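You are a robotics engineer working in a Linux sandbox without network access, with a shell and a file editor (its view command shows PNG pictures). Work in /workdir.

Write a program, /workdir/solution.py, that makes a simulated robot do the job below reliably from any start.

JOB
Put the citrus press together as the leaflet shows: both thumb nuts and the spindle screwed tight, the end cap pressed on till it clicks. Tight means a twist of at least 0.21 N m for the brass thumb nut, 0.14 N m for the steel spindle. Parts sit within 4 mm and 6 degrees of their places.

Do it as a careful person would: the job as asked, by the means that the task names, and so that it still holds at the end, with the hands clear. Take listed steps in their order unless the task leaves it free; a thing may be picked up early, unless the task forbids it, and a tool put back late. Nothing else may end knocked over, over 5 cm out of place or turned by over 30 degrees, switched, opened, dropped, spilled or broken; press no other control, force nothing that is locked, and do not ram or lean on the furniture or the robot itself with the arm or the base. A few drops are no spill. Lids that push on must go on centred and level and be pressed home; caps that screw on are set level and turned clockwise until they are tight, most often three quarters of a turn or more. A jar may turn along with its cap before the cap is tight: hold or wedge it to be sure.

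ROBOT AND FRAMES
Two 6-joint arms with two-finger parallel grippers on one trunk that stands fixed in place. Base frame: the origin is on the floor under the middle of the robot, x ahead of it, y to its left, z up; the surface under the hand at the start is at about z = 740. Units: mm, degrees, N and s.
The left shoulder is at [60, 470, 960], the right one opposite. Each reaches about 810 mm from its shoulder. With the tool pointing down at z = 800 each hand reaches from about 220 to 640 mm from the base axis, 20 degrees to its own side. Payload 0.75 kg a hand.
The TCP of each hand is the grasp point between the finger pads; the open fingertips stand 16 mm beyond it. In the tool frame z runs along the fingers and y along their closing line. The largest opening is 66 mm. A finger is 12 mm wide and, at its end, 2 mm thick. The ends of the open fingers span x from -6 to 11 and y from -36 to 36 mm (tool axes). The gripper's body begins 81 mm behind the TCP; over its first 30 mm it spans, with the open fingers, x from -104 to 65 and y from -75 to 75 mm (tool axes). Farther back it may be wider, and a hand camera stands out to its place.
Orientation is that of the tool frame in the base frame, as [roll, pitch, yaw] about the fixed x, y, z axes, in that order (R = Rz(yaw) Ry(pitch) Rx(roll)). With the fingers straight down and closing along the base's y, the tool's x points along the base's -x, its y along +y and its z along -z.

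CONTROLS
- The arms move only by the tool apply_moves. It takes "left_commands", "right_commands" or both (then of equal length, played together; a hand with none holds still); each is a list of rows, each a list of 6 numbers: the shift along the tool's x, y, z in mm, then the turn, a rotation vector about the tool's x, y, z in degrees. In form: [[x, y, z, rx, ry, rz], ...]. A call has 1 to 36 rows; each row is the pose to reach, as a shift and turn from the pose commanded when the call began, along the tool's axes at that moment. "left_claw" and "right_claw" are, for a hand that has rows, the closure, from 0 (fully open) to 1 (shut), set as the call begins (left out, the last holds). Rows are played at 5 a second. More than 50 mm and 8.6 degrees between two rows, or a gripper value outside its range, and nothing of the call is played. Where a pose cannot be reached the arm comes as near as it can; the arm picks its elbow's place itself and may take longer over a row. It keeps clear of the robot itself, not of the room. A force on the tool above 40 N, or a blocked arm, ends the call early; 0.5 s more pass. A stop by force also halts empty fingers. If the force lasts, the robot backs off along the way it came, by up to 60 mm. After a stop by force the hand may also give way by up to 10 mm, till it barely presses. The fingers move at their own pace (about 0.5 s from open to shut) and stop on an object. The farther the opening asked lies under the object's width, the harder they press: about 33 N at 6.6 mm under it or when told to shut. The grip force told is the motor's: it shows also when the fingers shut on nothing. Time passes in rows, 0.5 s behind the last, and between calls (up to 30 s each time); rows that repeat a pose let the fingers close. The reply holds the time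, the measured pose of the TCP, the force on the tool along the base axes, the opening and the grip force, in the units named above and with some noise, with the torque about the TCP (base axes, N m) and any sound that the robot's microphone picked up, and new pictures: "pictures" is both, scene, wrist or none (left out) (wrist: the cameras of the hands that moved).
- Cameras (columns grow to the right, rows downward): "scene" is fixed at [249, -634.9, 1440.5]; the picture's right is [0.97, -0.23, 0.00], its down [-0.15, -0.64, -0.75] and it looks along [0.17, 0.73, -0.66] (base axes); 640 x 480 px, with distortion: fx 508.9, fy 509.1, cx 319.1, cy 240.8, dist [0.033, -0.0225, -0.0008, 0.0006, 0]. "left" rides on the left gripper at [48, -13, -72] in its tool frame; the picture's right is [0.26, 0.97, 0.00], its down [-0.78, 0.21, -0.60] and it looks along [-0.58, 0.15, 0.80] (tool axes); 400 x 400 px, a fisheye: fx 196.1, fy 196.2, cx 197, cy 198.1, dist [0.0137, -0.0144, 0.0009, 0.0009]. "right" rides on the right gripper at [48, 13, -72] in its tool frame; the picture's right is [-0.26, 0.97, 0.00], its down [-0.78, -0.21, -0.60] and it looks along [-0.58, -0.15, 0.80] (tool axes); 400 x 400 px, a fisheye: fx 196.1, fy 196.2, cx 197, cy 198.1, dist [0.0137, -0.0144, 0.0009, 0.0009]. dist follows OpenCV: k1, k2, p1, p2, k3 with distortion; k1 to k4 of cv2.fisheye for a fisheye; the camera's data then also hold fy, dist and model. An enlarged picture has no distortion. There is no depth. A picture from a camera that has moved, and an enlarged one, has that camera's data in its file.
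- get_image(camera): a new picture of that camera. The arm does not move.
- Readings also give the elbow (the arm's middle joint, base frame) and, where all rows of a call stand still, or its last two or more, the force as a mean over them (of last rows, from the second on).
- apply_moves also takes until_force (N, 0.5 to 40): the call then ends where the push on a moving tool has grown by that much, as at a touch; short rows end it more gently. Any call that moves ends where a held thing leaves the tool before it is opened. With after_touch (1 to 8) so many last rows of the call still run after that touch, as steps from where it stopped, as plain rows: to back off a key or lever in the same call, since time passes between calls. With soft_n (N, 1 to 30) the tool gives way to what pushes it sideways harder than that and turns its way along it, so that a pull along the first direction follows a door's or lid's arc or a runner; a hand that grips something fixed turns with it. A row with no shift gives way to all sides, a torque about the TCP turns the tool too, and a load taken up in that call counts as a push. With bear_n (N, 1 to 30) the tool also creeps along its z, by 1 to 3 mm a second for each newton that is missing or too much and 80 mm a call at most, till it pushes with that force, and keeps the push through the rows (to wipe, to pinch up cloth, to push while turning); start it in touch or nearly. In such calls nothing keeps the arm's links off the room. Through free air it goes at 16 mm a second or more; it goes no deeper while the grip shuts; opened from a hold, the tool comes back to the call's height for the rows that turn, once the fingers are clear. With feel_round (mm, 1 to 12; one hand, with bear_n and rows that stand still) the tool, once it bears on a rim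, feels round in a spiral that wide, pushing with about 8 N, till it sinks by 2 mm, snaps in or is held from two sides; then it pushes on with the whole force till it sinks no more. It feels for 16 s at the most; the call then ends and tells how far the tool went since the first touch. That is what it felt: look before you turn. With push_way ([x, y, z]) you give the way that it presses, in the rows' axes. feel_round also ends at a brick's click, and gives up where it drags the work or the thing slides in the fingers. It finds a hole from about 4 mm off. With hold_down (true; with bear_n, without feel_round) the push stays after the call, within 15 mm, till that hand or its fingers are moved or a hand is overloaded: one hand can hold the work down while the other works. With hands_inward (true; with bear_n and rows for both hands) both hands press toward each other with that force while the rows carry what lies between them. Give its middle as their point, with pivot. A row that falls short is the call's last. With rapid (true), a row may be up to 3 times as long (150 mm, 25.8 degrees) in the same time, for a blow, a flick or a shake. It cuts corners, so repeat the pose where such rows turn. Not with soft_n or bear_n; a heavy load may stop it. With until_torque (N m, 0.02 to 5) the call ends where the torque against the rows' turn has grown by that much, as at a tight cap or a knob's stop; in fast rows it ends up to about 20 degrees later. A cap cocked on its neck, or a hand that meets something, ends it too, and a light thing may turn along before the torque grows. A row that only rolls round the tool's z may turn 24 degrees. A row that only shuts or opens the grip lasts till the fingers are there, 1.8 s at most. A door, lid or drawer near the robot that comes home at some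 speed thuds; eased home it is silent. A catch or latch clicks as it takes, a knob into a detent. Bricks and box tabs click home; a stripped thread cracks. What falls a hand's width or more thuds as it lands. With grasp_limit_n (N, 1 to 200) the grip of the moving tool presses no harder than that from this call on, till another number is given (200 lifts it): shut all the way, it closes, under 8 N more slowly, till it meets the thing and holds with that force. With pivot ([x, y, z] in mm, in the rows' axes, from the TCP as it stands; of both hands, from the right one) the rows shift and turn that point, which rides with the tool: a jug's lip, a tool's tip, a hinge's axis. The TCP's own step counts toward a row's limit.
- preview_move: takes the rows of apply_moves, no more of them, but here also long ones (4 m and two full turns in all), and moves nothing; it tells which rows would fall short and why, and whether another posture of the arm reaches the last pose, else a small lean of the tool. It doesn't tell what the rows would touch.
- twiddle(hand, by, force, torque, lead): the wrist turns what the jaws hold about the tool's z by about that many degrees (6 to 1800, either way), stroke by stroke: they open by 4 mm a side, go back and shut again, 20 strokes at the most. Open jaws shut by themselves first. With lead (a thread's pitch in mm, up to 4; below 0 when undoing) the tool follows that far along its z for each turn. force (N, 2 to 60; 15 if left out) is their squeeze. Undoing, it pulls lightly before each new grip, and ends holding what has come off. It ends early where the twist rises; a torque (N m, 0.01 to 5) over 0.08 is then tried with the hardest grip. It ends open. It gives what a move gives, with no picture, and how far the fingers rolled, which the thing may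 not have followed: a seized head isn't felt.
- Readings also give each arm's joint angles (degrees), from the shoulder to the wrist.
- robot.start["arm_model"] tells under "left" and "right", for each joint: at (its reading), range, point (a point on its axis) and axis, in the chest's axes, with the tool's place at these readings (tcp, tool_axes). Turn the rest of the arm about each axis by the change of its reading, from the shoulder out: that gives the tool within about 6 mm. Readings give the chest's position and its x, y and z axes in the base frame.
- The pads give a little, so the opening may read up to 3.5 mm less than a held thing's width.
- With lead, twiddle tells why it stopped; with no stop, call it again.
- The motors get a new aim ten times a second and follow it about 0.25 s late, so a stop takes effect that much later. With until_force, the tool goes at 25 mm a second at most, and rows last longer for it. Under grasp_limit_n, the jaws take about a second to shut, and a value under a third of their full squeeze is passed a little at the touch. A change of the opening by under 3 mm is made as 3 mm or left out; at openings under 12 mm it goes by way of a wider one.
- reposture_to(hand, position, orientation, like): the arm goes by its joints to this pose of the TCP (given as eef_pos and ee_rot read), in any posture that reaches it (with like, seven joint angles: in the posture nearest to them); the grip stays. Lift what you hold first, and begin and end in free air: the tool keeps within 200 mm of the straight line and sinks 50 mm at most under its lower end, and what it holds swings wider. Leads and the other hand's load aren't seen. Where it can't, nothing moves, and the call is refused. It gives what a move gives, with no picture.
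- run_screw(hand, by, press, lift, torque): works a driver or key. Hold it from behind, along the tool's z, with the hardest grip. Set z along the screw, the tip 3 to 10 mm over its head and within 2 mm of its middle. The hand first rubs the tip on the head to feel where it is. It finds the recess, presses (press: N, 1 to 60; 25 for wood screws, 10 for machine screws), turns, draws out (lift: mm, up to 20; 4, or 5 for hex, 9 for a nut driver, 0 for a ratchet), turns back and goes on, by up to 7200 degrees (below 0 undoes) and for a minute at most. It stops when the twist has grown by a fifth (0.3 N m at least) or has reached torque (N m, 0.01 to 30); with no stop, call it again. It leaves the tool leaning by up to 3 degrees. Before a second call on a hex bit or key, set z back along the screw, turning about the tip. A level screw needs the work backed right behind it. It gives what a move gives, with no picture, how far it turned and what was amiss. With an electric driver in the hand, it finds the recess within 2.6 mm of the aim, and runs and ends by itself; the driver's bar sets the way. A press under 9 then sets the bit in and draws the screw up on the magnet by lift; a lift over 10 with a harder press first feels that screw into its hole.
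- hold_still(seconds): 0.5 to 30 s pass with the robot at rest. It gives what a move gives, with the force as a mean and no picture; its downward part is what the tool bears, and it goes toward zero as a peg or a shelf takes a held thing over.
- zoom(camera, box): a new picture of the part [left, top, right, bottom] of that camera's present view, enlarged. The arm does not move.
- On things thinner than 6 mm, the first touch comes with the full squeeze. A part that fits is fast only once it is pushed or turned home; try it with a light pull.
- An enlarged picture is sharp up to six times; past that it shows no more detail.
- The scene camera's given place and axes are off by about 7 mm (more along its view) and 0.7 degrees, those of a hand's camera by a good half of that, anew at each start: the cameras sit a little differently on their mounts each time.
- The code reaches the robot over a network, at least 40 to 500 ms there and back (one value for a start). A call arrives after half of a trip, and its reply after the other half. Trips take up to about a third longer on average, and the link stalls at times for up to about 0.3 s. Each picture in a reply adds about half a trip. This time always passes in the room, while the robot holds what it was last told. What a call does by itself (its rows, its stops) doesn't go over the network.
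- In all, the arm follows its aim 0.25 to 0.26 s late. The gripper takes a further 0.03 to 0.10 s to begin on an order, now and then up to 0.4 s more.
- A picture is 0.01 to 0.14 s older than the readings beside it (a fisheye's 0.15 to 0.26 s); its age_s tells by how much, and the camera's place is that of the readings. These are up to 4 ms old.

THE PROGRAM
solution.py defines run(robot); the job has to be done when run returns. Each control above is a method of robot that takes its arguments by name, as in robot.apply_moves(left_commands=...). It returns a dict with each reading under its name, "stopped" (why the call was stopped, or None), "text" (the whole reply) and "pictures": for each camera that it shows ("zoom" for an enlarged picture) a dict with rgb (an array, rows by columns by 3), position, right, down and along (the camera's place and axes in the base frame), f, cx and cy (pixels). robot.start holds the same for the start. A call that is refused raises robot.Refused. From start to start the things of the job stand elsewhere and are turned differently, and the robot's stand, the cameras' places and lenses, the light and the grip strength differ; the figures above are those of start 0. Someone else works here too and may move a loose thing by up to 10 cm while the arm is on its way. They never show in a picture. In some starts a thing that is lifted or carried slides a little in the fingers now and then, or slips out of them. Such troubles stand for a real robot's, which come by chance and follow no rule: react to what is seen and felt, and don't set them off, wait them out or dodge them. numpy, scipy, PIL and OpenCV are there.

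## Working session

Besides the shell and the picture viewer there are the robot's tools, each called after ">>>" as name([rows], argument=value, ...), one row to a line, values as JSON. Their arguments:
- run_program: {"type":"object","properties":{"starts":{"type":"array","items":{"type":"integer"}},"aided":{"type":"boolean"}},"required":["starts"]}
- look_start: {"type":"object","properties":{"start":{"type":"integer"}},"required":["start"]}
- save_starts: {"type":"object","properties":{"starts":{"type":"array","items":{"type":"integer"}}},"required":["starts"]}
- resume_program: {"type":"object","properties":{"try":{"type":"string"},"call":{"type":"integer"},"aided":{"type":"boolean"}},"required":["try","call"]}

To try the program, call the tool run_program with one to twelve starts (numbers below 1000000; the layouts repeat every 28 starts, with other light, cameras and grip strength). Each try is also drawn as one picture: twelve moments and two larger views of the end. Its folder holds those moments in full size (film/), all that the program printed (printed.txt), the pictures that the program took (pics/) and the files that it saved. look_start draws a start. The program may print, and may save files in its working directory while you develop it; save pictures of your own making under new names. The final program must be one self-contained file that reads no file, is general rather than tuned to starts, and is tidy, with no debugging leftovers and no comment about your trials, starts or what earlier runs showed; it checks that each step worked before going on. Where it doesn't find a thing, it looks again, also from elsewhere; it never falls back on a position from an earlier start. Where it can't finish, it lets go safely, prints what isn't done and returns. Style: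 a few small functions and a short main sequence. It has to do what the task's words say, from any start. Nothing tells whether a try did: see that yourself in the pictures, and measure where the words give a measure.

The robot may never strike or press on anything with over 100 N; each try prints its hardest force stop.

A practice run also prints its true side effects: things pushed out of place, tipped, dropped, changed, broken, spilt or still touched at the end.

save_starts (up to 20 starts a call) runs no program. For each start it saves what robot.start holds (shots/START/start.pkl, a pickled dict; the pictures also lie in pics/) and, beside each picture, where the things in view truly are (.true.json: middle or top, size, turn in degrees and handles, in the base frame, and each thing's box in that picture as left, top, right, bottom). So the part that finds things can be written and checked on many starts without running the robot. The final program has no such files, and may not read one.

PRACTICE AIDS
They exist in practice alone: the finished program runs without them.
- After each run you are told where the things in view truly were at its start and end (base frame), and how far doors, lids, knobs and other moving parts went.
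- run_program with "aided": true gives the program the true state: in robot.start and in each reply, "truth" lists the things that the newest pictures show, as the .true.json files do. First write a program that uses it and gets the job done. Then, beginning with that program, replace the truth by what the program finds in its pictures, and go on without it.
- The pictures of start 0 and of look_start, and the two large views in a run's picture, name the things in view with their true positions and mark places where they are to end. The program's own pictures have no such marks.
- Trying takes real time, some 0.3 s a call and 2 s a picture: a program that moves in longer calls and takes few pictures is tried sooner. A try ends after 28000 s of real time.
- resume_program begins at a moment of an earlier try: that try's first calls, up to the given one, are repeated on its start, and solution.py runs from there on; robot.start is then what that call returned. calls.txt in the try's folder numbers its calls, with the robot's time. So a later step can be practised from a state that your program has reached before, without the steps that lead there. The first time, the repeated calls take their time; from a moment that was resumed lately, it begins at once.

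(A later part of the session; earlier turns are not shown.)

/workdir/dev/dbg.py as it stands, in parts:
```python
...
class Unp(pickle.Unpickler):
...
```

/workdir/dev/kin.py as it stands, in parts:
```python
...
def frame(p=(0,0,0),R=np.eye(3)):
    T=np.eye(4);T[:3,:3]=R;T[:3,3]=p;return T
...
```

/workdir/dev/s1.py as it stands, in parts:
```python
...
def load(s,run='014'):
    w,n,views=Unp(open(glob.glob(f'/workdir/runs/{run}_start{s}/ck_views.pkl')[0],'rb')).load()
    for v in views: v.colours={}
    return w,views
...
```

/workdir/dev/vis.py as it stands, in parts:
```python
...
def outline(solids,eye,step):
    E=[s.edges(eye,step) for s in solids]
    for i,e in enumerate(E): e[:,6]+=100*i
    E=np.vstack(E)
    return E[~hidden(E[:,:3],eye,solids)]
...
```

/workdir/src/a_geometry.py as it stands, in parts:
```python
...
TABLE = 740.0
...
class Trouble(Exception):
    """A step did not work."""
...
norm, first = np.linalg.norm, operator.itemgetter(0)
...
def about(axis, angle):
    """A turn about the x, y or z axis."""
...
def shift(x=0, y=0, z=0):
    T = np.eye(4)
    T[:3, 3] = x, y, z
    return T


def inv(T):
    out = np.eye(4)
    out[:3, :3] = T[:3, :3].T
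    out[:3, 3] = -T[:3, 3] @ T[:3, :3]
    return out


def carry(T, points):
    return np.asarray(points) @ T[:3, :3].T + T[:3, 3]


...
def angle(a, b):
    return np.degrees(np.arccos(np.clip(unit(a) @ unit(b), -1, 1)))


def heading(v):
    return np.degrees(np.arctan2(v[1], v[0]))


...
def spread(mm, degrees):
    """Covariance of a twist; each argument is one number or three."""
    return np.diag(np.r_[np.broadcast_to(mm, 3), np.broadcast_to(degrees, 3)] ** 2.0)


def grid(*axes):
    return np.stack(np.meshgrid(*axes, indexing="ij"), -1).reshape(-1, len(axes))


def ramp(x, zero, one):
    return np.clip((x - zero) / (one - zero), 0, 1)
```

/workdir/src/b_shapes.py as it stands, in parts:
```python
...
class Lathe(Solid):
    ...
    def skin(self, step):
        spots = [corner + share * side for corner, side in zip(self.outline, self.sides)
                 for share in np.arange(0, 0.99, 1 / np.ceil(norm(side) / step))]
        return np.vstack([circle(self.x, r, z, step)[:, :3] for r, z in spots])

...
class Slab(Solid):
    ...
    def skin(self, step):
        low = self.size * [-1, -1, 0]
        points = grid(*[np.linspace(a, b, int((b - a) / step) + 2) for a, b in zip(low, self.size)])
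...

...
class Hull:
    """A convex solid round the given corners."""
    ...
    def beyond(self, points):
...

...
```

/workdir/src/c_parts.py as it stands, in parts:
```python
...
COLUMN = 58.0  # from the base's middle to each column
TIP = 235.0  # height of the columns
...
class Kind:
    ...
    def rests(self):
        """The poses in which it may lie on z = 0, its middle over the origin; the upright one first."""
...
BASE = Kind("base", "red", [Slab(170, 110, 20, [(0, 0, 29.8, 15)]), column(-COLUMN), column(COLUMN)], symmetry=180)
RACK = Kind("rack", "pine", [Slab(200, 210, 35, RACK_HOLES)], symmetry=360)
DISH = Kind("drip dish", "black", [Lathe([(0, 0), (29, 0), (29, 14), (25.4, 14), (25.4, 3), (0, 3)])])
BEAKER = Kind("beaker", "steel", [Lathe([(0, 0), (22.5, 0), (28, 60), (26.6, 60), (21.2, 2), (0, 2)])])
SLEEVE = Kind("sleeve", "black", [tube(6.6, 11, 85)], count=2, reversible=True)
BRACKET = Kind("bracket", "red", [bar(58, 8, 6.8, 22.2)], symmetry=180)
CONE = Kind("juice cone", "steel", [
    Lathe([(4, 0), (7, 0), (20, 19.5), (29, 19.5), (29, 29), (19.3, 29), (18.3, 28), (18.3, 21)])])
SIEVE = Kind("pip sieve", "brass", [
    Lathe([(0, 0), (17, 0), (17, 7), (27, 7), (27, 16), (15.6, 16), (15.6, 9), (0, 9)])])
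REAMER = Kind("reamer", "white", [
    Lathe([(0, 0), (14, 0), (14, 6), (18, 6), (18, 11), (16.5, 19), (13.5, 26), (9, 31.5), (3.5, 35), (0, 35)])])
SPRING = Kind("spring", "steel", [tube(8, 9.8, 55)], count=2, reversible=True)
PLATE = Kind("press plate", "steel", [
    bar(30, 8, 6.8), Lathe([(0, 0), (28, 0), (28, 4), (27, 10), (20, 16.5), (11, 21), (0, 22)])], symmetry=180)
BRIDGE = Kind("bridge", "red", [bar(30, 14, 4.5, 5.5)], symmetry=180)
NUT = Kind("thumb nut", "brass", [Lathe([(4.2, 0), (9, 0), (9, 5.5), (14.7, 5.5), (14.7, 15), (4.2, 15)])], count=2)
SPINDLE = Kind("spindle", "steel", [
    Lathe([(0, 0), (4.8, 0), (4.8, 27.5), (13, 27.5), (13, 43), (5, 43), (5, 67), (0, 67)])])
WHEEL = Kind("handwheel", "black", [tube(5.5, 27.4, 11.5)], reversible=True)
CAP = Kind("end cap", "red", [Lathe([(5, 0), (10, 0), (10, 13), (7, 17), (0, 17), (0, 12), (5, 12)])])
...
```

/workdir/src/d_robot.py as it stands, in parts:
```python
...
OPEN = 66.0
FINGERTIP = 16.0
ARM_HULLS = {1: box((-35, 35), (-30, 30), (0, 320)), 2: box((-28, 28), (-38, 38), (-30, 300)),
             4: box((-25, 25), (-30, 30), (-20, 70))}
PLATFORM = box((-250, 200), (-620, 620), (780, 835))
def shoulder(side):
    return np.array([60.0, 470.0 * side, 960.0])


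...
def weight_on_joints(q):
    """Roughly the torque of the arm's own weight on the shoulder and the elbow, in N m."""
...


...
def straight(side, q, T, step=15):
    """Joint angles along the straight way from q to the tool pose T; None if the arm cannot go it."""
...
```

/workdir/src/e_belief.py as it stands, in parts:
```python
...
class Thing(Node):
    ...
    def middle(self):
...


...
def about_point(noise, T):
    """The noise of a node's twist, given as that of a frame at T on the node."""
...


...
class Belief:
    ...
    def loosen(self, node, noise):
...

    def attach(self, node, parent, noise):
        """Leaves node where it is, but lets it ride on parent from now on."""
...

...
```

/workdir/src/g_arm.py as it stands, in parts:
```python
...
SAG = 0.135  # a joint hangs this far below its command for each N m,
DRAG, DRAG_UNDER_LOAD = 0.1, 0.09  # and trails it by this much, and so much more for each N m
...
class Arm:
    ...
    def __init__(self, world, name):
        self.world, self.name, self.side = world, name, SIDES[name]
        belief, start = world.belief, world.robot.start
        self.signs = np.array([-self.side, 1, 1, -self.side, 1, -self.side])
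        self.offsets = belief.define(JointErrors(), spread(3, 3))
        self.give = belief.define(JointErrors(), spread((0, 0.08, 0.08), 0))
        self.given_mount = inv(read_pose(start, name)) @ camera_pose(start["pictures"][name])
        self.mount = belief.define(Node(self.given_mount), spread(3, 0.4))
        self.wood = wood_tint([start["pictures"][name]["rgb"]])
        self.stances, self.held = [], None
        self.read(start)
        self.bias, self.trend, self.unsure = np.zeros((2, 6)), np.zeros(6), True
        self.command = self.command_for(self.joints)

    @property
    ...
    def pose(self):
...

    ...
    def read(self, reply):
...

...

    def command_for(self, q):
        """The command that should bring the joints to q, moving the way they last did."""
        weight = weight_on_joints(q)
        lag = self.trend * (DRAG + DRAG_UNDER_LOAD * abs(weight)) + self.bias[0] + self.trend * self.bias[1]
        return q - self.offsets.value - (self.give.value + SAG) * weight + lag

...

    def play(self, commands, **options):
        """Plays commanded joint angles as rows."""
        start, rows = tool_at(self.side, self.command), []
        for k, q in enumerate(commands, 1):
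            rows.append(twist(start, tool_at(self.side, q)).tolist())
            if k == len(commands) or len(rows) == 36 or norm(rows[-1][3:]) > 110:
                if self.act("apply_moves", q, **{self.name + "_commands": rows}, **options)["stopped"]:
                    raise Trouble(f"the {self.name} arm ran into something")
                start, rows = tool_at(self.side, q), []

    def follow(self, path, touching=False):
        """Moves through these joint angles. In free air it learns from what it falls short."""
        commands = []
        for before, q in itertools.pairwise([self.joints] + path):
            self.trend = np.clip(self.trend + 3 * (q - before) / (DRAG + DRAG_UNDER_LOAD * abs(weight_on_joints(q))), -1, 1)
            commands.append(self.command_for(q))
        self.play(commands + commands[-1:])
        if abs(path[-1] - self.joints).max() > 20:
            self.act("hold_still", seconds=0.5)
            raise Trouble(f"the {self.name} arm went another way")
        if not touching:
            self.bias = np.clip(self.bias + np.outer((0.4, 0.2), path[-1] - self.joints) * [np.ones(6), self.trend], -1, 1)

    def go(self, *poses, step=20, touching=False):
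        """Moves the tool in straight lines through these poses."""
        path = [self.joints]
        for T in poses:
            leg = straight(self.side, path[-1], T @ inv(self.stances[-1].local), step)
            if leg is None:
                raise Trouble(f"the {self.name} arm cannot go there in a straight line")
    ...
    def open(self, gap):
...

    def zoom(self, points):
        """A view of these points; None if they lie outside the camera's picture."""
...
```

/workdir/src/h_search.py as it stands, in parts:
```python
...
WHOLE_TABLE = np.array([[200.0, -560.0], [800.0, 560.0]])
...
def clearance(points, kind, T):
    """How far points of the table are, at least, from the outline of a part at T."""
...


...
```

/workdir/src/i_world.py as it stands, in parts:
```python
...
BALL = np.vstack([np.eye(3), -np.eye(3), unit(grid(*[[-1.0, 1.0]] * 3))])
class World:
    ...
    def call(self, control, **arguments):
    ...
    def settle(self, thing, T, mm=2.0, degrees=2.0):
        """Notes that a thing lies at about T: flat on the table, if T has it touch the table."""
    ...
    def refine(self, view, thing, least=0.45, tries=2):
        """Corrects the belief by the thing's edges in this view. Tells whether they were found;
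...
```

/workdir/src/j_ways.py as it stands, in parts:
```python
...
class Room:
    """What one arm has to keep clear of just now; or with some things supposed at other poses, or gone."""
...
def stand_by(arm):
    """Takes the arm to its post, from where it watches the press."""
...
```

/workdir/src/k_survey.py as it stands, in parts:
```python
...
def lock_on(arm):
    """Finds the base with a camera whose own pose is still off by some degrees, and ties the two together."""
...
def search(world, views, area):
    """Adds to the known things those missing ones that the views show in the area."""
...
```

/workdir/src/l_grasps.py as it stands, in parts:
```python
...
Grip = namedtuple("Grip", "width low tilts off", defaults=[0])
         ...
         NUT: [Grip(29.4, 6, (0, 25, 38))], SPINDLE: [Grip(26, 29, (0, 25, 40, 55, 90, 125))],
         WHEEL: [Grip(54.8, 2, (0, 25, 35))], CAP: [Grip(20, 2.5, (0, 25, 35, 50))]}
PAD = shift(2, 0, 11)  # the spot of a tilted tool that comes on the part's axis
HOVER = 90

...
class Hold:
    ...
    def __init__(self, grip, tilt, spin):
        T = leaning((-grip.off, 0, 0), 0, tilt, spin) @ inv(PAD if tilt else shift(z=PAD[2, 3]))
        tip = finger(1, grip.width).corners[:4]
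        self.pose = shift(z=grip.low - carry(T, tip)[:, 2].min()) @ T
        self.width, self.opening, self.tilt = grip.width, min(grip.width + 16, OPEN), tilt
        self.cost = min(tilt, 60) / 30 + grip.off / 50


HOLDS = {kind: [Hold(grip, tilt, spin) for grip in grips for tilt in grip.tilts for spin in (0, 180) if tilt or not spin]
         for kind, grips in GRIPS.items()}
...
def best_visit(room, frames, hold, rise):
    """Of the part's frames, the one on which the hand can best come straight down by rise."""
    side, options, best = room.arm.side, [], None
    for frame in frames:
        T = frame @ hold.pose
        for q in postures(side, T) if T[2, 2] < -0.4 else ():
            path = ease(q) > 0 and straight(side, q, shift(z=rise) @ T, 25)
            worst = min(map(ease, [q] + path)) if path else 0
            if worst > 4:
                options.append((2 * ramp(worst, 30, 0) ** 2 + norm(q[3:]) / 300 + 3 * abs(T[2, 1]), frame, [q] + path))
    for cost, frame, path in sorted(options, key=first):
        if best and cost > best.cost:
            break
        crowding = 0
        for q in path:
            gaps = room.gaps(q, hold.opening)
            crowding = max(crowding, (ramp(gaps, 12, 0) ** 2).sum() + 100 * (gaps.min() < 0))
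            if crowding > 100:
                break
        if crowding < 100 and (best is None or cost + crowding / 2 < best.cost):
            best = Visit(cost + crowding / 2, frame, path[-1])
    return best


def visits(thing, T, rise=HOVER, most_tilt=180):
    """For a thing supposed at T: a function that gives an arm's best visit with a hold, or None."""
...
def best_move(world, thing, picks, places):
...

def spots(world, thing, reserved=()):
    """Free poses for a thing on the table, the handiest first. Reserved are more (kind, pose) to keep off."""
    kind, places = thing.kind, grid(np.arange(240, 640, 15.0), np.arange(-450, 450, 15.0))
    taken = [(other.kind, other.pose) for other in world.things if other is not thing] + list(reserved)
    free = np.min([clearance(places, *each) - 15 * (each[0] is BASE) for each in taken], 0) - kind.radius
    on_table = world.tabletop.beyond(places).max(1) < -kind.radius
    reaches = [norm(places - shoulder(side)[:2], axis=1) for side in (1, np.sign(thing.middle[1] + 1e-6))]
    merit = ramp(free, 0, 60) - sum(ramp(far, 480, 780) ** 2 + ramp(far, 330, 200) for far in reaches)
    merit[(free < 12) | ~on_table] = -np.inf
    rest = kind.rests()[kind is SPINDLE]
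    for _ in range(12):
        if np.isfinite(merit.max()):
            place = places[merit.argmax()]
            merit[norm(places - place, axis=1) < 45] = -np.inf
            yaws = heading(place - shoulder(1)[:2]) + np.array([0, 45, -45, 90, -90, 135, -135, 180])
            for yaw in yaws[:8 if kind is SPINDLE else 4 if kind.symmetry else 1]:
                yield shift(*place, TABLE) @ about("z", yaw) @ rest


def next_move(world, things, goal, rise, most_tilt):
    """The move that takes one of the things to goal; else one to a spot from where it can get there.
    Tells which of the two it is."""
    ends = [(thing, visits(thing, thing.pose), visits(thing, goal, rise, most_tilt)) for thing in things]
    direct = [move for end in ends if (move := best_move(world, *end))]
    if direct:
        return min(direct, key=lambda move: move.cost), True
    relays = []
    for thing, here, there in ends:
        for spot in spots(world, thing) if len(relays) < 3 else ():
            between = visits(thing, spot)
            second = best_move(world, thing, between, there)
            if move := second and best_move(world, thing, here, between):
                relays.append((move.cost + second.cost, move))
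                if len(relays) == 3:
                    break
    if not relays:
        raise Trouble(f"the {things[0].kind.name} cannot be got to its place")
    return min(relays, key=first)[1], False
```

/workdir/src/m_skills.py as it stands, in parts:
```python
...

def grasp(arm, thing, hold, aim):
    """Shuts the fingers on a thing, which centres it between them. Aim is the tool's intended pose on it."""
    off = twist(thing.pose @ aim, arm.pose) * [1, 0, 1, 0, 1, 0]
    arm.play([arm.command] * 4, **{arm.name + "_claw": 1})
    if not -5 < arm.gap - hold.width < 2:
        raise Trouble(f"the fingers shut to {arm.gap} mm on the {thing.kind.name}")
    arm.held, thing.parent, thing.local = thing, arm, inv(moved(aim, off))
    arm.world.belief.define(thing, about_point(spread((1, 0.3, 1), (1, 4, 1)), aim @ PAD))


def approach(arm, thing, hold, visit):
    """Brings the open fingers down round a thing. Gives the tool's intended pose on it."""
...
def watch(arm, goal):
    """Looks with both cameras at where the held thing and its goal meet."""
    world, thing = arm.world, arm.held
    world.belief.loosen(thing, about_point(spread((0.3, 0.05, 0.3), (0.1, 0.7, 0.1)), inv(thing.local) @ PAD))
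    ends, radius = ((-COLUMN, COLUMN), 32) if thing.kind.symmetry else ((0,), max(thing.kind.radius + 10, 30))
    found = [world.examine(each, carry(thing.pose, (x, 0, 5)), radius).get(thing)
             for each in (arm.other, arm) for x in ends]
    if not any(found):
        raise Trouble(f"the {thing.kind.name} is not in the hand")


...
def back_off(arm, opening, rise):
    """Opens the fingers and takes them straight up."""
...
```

```bash
cd /workdir && python3 - <<'E'
s=open('src/g_arm.py').read()
s=s.replace('''        self.bias, self.trend, self.unsure = np.zeros((2, 6)), np.zeros(6), True
        self.command = self.command_for(self.joints)
''','''        self.lags, self.unsure = np.zeros((2, 6)), True
        self.command = self.commands_for(self.joints).mean(0)
''')
old=s[s.index('    def command_for'):s.index('    def play')]
new='''    def commands_for(self, q):
        """The commands that should bring the joints to q from above and from below."""
        weight = weight_on_joints(q)
        drag = np.outer((-1, 1), DRAG + DRAG_UNDER_LOAD * abs(weight))
        return q - self.offsets.value - (self.give.value + SAG) * weight + drag + self.lags

    def act(self, control, command=None, **arguments):
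        """Calls a control that leaves this command standing; without one it has to be guessed."""
        reply = self.world.call(control, **arguments)
        if command is None or reply["stopped"]:
            self.unsure, command = True, self.commands_for(self.joints).mean(0)
        self.command = command
        return reply

'''
s=s.replace(old,new)
old=s[s.index('    def follow'):s.index('    def go(')]
new='''    def follow(self, path, touching=False):
        """Moves through these joint angles. In free air it learns from what it falls short."""
        low, high = self.commands_for(self.joints)
        rising, commands = ramp(self.command, low, np.maximum(high, low + 0.05)), []
        for before, q in itertools.pairwise([self.joints] + path):
            low, high = self.commands_for(q)
            rising = np.clip(rising + 12 * (q - before) / np.maximum(high - low, 0.2), 0, 1)
            commands.append(low + rising * (high - low))
        if self.held:
            sliding = spread((0.3, 0.05, 0.3), (0.1, 0.7, 0.1)) * min(len(path), 16)
            self.world.belief.loosen(self.held, about_point(sliding, inv(self.held.local) @ PAD))
        self.play(commands + commands[-1:])
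        if abs(path[-1] - self.joints).max() > 20:
            self.act("hold_still", seconds=0.5)
            raise Trouble(f"the {self.name} arm went another way")
        if not touching:
            self.lags = np.clip(self.lags + 0.25 * (path[-1] - self.joints) * [rising < 0.03, rising > 0.97], -0.6, 0.6)

'''
s=s.replace(old,new);open('src/g_arm.py','w').write(s)

s=open('src/l_grasps.py').read()
s=s.replace('''PAD = shift(2, 0, 11)  # the spot of a tilted tool that comes on the part's axis\n''','')
s=s.replace("CAP: [Grip(20, 2.5, (0, 25, 35, 50))]}","CAP: [Grip(20, 2.5, (0, 25, 35, 50))],\n         BASE: [Grip(12, 45, (50, 60, 72))]}")
s=s.replace("min(grip.width + 16, OPEN)","np.clip(grip.width + 16, 36, OPEN)").replace("if T[2, 2] < -0.4 else ()","if T[2, 2] < -0.3 else ()")
old=s[s.index('def spots'):s.index('def next_move')]
new='''def spots(world, thing):
    """Free poses for a thing on the table, the handiest first."""
    kind, places = thing.kind, grid(np.arange(240, 640, 15.0), np.arange(-450, 450, 15.0))
    free = np.min([clearance(places, other.kind, other.pose) - 15 * (other.kind is BASE)
                   for other in world.things if other is not thing], 0) - kind.radius
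    reaches = [norm(places - shoulder(side)[:2], axis=1) for side in (1, np.sign(thing.middle[1] + 1e-6))]
    merit = ramp(free, 0, 60) - sum(ramp(far, 480, 780) ** 2 + ramp(far, 330, 200) for far in reaches)
    merit[(free < 12) | (world.tabletop.beyond(places).max(1) > -kind.radius)] = -np.inf
    while np.isfinite(merit.max()):
        place = places[merit.argmax()]
        merit[norm(places - place, axis=1) < 40] = -np.inf
        yaws = heading(place - shoulder(1)[:2]) + np.array([180, 135, -135, 90, -90, 45, -45, 0])
        for yaw in yaws[:8 if kind is SPINDLE else 4 if kind.symmetry else 1]:
            yield shift(*place, TABLE) @ about("z", yaw) @ kind.rests()[kind is SPINDLE]


'''
s=s.replace(old,new).replace("for spot in spots(world, thing) if len(relays) < 3 else ():","for spot in itertools.islice(spots(world, thing), 30 * (len(relays) < 3)):")
open('src/l_grasps.py','w').write(s)
s=open('src/d_robot.py').read()
s=s.replace("FINGERTIP = 16.0\n","FINGERTIP = 16.0\nPAD = shift(2, 0, 11)  # where the fingers hold a small thing\n");open('src/d_robot.py','w').write(s)
s=open('src/m_skills.py').read()
s=s.replace('''    world.belief.loosen(thing, about_point(spread((0.3, 0.05, 0.3), (0.1, 0.7, 0.1)), inv(thing.local) @ PAD))
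''','')
s=s.replace('''    arm.play([arm.command] * 4, **{arm.name + "_claw": 1})
    if not -5 < arm.gap - hold.width < 2:
        raise Trouble(f"the fingers shut to {arm.gap} mm on the {thing.kind.name}")
''','''    shut(arm, thing, hold)
''').replace('def grasp(','''def shut(arm, thing, hold):
    arm.play([arm.command] * 4, **{arm.name + "_claw": 1})
    if not -5 < arm.gap - hold.width < 2:
        raise Trouble(f"the fingers shut to {arm.gap} mm on the {thing.kind.name}")


def grasp(''')
open('src/m_skills.py','w').write(s)
E
cat > src/n_tow.py <<'E'
# ---------------------------------------------------------------- bringing the base within reach
# The nuts and the spindle are turned with the left hand upright over them. Where the base stands
# too far off for that, the hand pulls it nearer by one column, and it trails behind.

STATION = np.array([380.0, 90.0])
STRIDE = 10


def within_reach(T, spare=0):
    far = norm(carry(T, grid((-COLUMN, 0, COLUMN), [0], [0]))[:, :2] - shoulder(1)[:2], axis=1)
    return (far + spare < [535, 510, 535]).all()


def trailed(T, x, way):
    """The base's pose after a short pull on the column at x."""
    turn = np.degrees(x * way @ T[:3, 1] / (COLUMN ** 2 + 100 ** 2))
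    return shift(*way) @ T @ shift(x) @ about("z", turn) @ shift(-x)


class Pull:
    """A straight pull on one column that brings the base within reach."""

    def __init__(self, world, x, way):
        self.world, self.x, self.way, self.trail = world, x, way, [world.base.pose]
        while not within_reach(self.trail[-1], 12) and len(self.trail) < 45:
            self.trail.append(trailed(self.trail[-1], x, STRIDE * way))
        self.outlines = [Hull(carry(T, BASE.outlines[0])[:, :2]) for T in self.trail]
        self.hand, self.hold, self.visit = [], None, None

    def nearest(self, thing, T):
        """How near the base comes to a thing at T, less what is allowed for its straying."""
        points = carry(T, thing.kind.skin[::3])[:, :2]
        gaps = [outline.beyond(points).max(1).min() for outline in self.outlines]
        return min(gap - min(10 + k, 22, gaps[0] - 3 + k / 2) for k, gap in enumerate(gaps))

    def cost(self):
        hit = [thing.kind for thing in self.world.things if thing.kind is not BASE and self.nearest(thing, thing.pose) < 0]
        overhang = self.world.tabletop.beyond(self.outlines[-1].corners).max()
        if RACK in hit or overhang > 25 or not within_reach(self.trail[-1]):
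            return np.inf
        return len(hit) + len(self.trail) / 20 + norm(self.trail[-1][:2, 3] - STATION) / 120

    def find_grasp(self):
        """Chooses how the left hand takes the column, were the loose things out of the way."""
        arm, base = self.world.arms[0], self.world.base
        room = Room(arm, {thing: None for thing in self.world.things if thing.kind not in (BASE, RACK)})
        frames = [base.pose @ shift(self.x) @ about("z", turn) for turn in range(0, 360, 15)]
        frames = [frame for frame in frames if angle(frame[:3, 0], -self.way) < 50]
        options = [(visit.cost + hold.cost, hold, visit) for hold in HOLDS[BASE]
                   if (visit := best_visit(room, frames, hold, TIP - 15))]
        for _, self.hold, self.visit in sorted(options, key=first):
            T = self.visit.frame @ self.hold.pose
            down = straight(1, self.visit.above, T)
            along = down and straight(1, down[-1], shift(*self.way * STRIDE * len(self.trail)) @ T)
            if along:
                self.hand = down[-6:] + along
                return True
        return False

    def blocked_by(self, thing, T):
        room = Room(self.world.arms[0], {**dict.fromkeys(self.world.things), thing: T})
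        return self.nearest(thing, T) < 0 or any(room.gaps(q, self.hold.opening).min(initial=9) < 3 for q in self.hand)


def choose_pull(world):
    home = heading(shoulder(1) - world.base.middle)
    pulls = [Pull(world, x, about("z", home + turn)[:3, 0]) for x in (-COLUMN, COLUMN) for turn in range(-45, 61, 15)]
    for cost, pull in sorted(((pull.cost(), pull) for pull in pulls), key=first):
        if cost < np.inf and pull.find_grasp():
            return pull
    raise Trouble("the base cannot be pulled within reach")


def set_aside(world, things, pull):
    """Takes one of these things out of the way of a pull."""
    for thing in sorted(things, key=lambda thing: -thing.middle[2]):
        here = visits(thing, thing.pose)
        free = (spot for spot in spots(world, thing) if not pull.blocked_by(thing, spot))
        for spot in itertools.islice(free, 12):
            if move := best_move(world, thing, here, visits(thing, spot)):
                return set_down(move)
    raise Trouble("the way of the base cannot be cleared")


def tow(pull):
    """Pulls the base some way, and looks where it has got to."""
    world = pull.world
    arm, base, T = world.arms[0], world.base, world.base.pose
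    approach(arm, base, pull.hold, pull.visit)
    shut(arm, base, pull.hold)
    start = arm.pose
    try:
        arm.go(shift(*pull.way * (STRIDE * min(len(pull.trail) - 1, 13) + 8)) @ start, step=8, touching=True)
        arm.go(arm.pose, touching=True)
    finally:
        for _ in range(10):
            T = trailed(T, pull.x, (arm.pose - start)[:3, 3] * [0.1, 0.1, 0])
        world.settle(base, T, 5, 8)
    back_off(arm, pull.hold.opening, TIP - 15)
    stand_by(arm)
    if not world.refine(arm.zoom(base.middle + 150 * BALL), base, 0.62, 30):
        world.settle(base, T, 30, 20)
        lock_on(arm)


def bring_base_near(world):
    for _ in range(16):
        if within_reach(world.base.pose):
            return
        pull = choose_pull(world)
        blockers = [thing for thing in world.things if thing.kind not in (BASE, RACK) and pull.blocked_by(thing, thing.pose)]
        if blockers:
            set_aside(world, blockers, pull)
        else:
            tow(pull)
    raise Trouble("the base did not come within reach")


E
cat > dev/s3.py <<'E'
# offline: plans the tow and all moves on the surveyed layouts
exec(open('/workdir/dev/s1.py').read().split("if __name__")[0])
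def surveyed(s):
    f=f'/tmp/w{s}.pkl'
    if not os.path.exists(f):
        w,views=load(s);search(w,views,WHOLE_TABLE);pickle.dump((w,0,0),open(f,'wb'))
    w=Unp(open(f,'rb')).load()[0];w.tabletop=Hull(np.vstack([carry(t.pose,t.kind.skin)[:,:2] for t in w.things]));return w
def set_down(move):
    print('   aside',move.thing.kind.name,move.arm.name[0],move.thing.middle[:2].round(),move.place.frame[:2,3],'%.1f'%move.cost,move.hold.tilt);move.arm.world.settle(move.thing,move.place.frame)
def tow(p):
    T=p.trail[min(len(p.trail)-1,13)];print('   tow',p.x,round(heading(p.way)),len(p.trail),p.hold.tilt,p.visit.above.round(),'->',T[:2,3].round(),round(heading(T[:2,0])));p.world.settle(p.world.base,T)
STEPS = [(DISH, 0, 15), (BEAKER, 0, 18), (SLEEVE, -COLUMN, 20), (SLEEVE, COLUMN, 20), (BRACKET, 0, 105), (CONE, 0, 93.5), (SIEVE, 0, 115.5), (REAMER, 0, 125.5), (SPRING, -COLUMN, 113),(SPRING, COLUMN, 113), (PLATE, 0, 168), (BRIDGE, 0, 206.5), (NUT, -COLUMN, 220.5),(NUT, COLUMN, 220.5),(SPINDLE,0,215), (WHEEL, 0, 236),(CAP,0,248)]
if __name__=='__main__':
  for s in map(int,sys.argv[1:]):
    w=surveyed(s);t0=time.time();print('==',s,w.base.middle.round())
    try:
        bring_base_near(w);print('   %.0f s'%(time.time()-t0));out=[]
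        for k,x,z in STEPS:
            goal=w.base.pose@shift(x,0,z)
            while True:
                m,final=next_move(w,[t for t in w.things if t.kind is k and t.parent is not w.base],goal,max(260-z,50),0 if k is NUT else 180)
                out.append('%s%s:%s%d(%.1f)'%('' if final else '>',k.name.split()[-1][:4],m.arm.name[0],m.hold.tilt,m.cost))
                if final: break
                w.settle(m.thing,m.place.frame)
            w.settle(m.thing,goal@shift(z=-22*(k is SPINDLE)));w.belief.attach(m.thing,w.base,spread(1,1))
    except Trouble as e: print('TROUBLE',e)
    print(' '.join(out),'%.0f s'%(time.time()-t0),flush=True)
E
(python3 dev/s3.py 3 4 5 > /tmp/p1 2>&1 &  python3 dev/s3.py 10 11 17 19 > /tmp/p2 2>&1; wait; cat /tmp/p1 /tmp/p2)
```

```text
== 3 [603. 124. 858.]
   aside handwheel l [442. 205.] [345.  15.] 3.2 0
TROUBLE the way of the base cannot be cleared
Traceback (most recent call last):
  File "/workdir/dev/s3.py", line 27, in <module>
    print(' '.join(out),'%.0f s'%(time.time()-t0),flush=True)
                   ^^^
NameError: name 'out' is not defined. Did you mean: 'oct'?
== 10 [561.  54. 858.]
TROUBLE the way of the base cannot be cleared
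Traceback (most recent call last):
  File "/workdir/dev/s3.py", line 27, in <module>
    print(' '.join(out),'%.0f s'%(time.time()-t0),flush=True)
                   ^^^
NameError: name 'out' is not defined. Did you mean: 'oct'?
```

```bash
cd /workdir; ls; wc -l src/* dev/*; cat mk.sh; ls runs
```

```text
dev
mk.sh
mont.py
pics
runs
shots
solution.py
src
start0
tab.py
v
   118 src/a_geometry.py
   131 src/b_shapes.py
    79 src/c_parts.py
   102 src/d_robot.py
   132 src/e_belief.py
   231 src/f_pictures.py
   150 src/g_arm.py
   140 src/h_search.py
    52 src/i_world.py
    76 src/j_ways.py
    92 src/k_survey.py
   114 src/l_grasps.py
   109 src/m_skills.py
   118 src/n_tow.py
    32 dev/calib.py
    76 dev/dbg.py
    21 dev/e1.py
    36 dev/e2.py
    13 dev/e3.py
    29 dev/e4.py
    36 dev/e5.py
    43 dev/exp.py
    34 dev/kin.py
    14 dev/lib.py
    39 dev/models.py
    26 dev/pfit.py
    13 dev/plot.py
    28 dev/replay.py
    27 dev/s1.py
    17 dev/s2.py
    27 dev/s3.py
    22 dev/show.py
     5 dev/t1.py
    19 dev/t2.py
    47 dev/t3.py
    29 dev/t4.py
    27 dev/t5.py
    10 dev/t6.py
     6 dev/t7.py
    39 dev/u1.py
     8 dev/u10.py
    16 dev/u2.py
    17 dev/u3.py
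    34 dev/u4.py
    13 dev/u5.py
    13 dev/u6.py
     8 dev/u7.py
    12 dev/u8.py
    37 dev/u9.py
   130 dev/vis.py
     9 dev/x1.py
    48 dev/x2.py
    19 dev/x3.py
    24 dev/x4.py
    10 dev/x5.py
    32 dev/x6.py
  2789 total
#!/bin/bash
# mk.sh [dev files]: builds solution.py
cd /workdir
if [ $# = 0 ]; then cat src/[a-z]_*.py > solution.py; else cat src/[a-z]_*.py dev/show.py dev/dbg.py "$@" > solution.py; fi
python3 -c "exec(open('solution.py').read())" && wc -l solution.py
002_start0
003_start0
004_start0
004_start1
005_start1
006_start0
006_start2
007_start1
008_start3
008_start8
009_start1
010_start1
011_start3
012_start1
012_start15
013_start1
014_start10
014_start11
014_start17
014_start19
014_start3
014_start4
014_start5
014_start8
015_start1
016_start1
```

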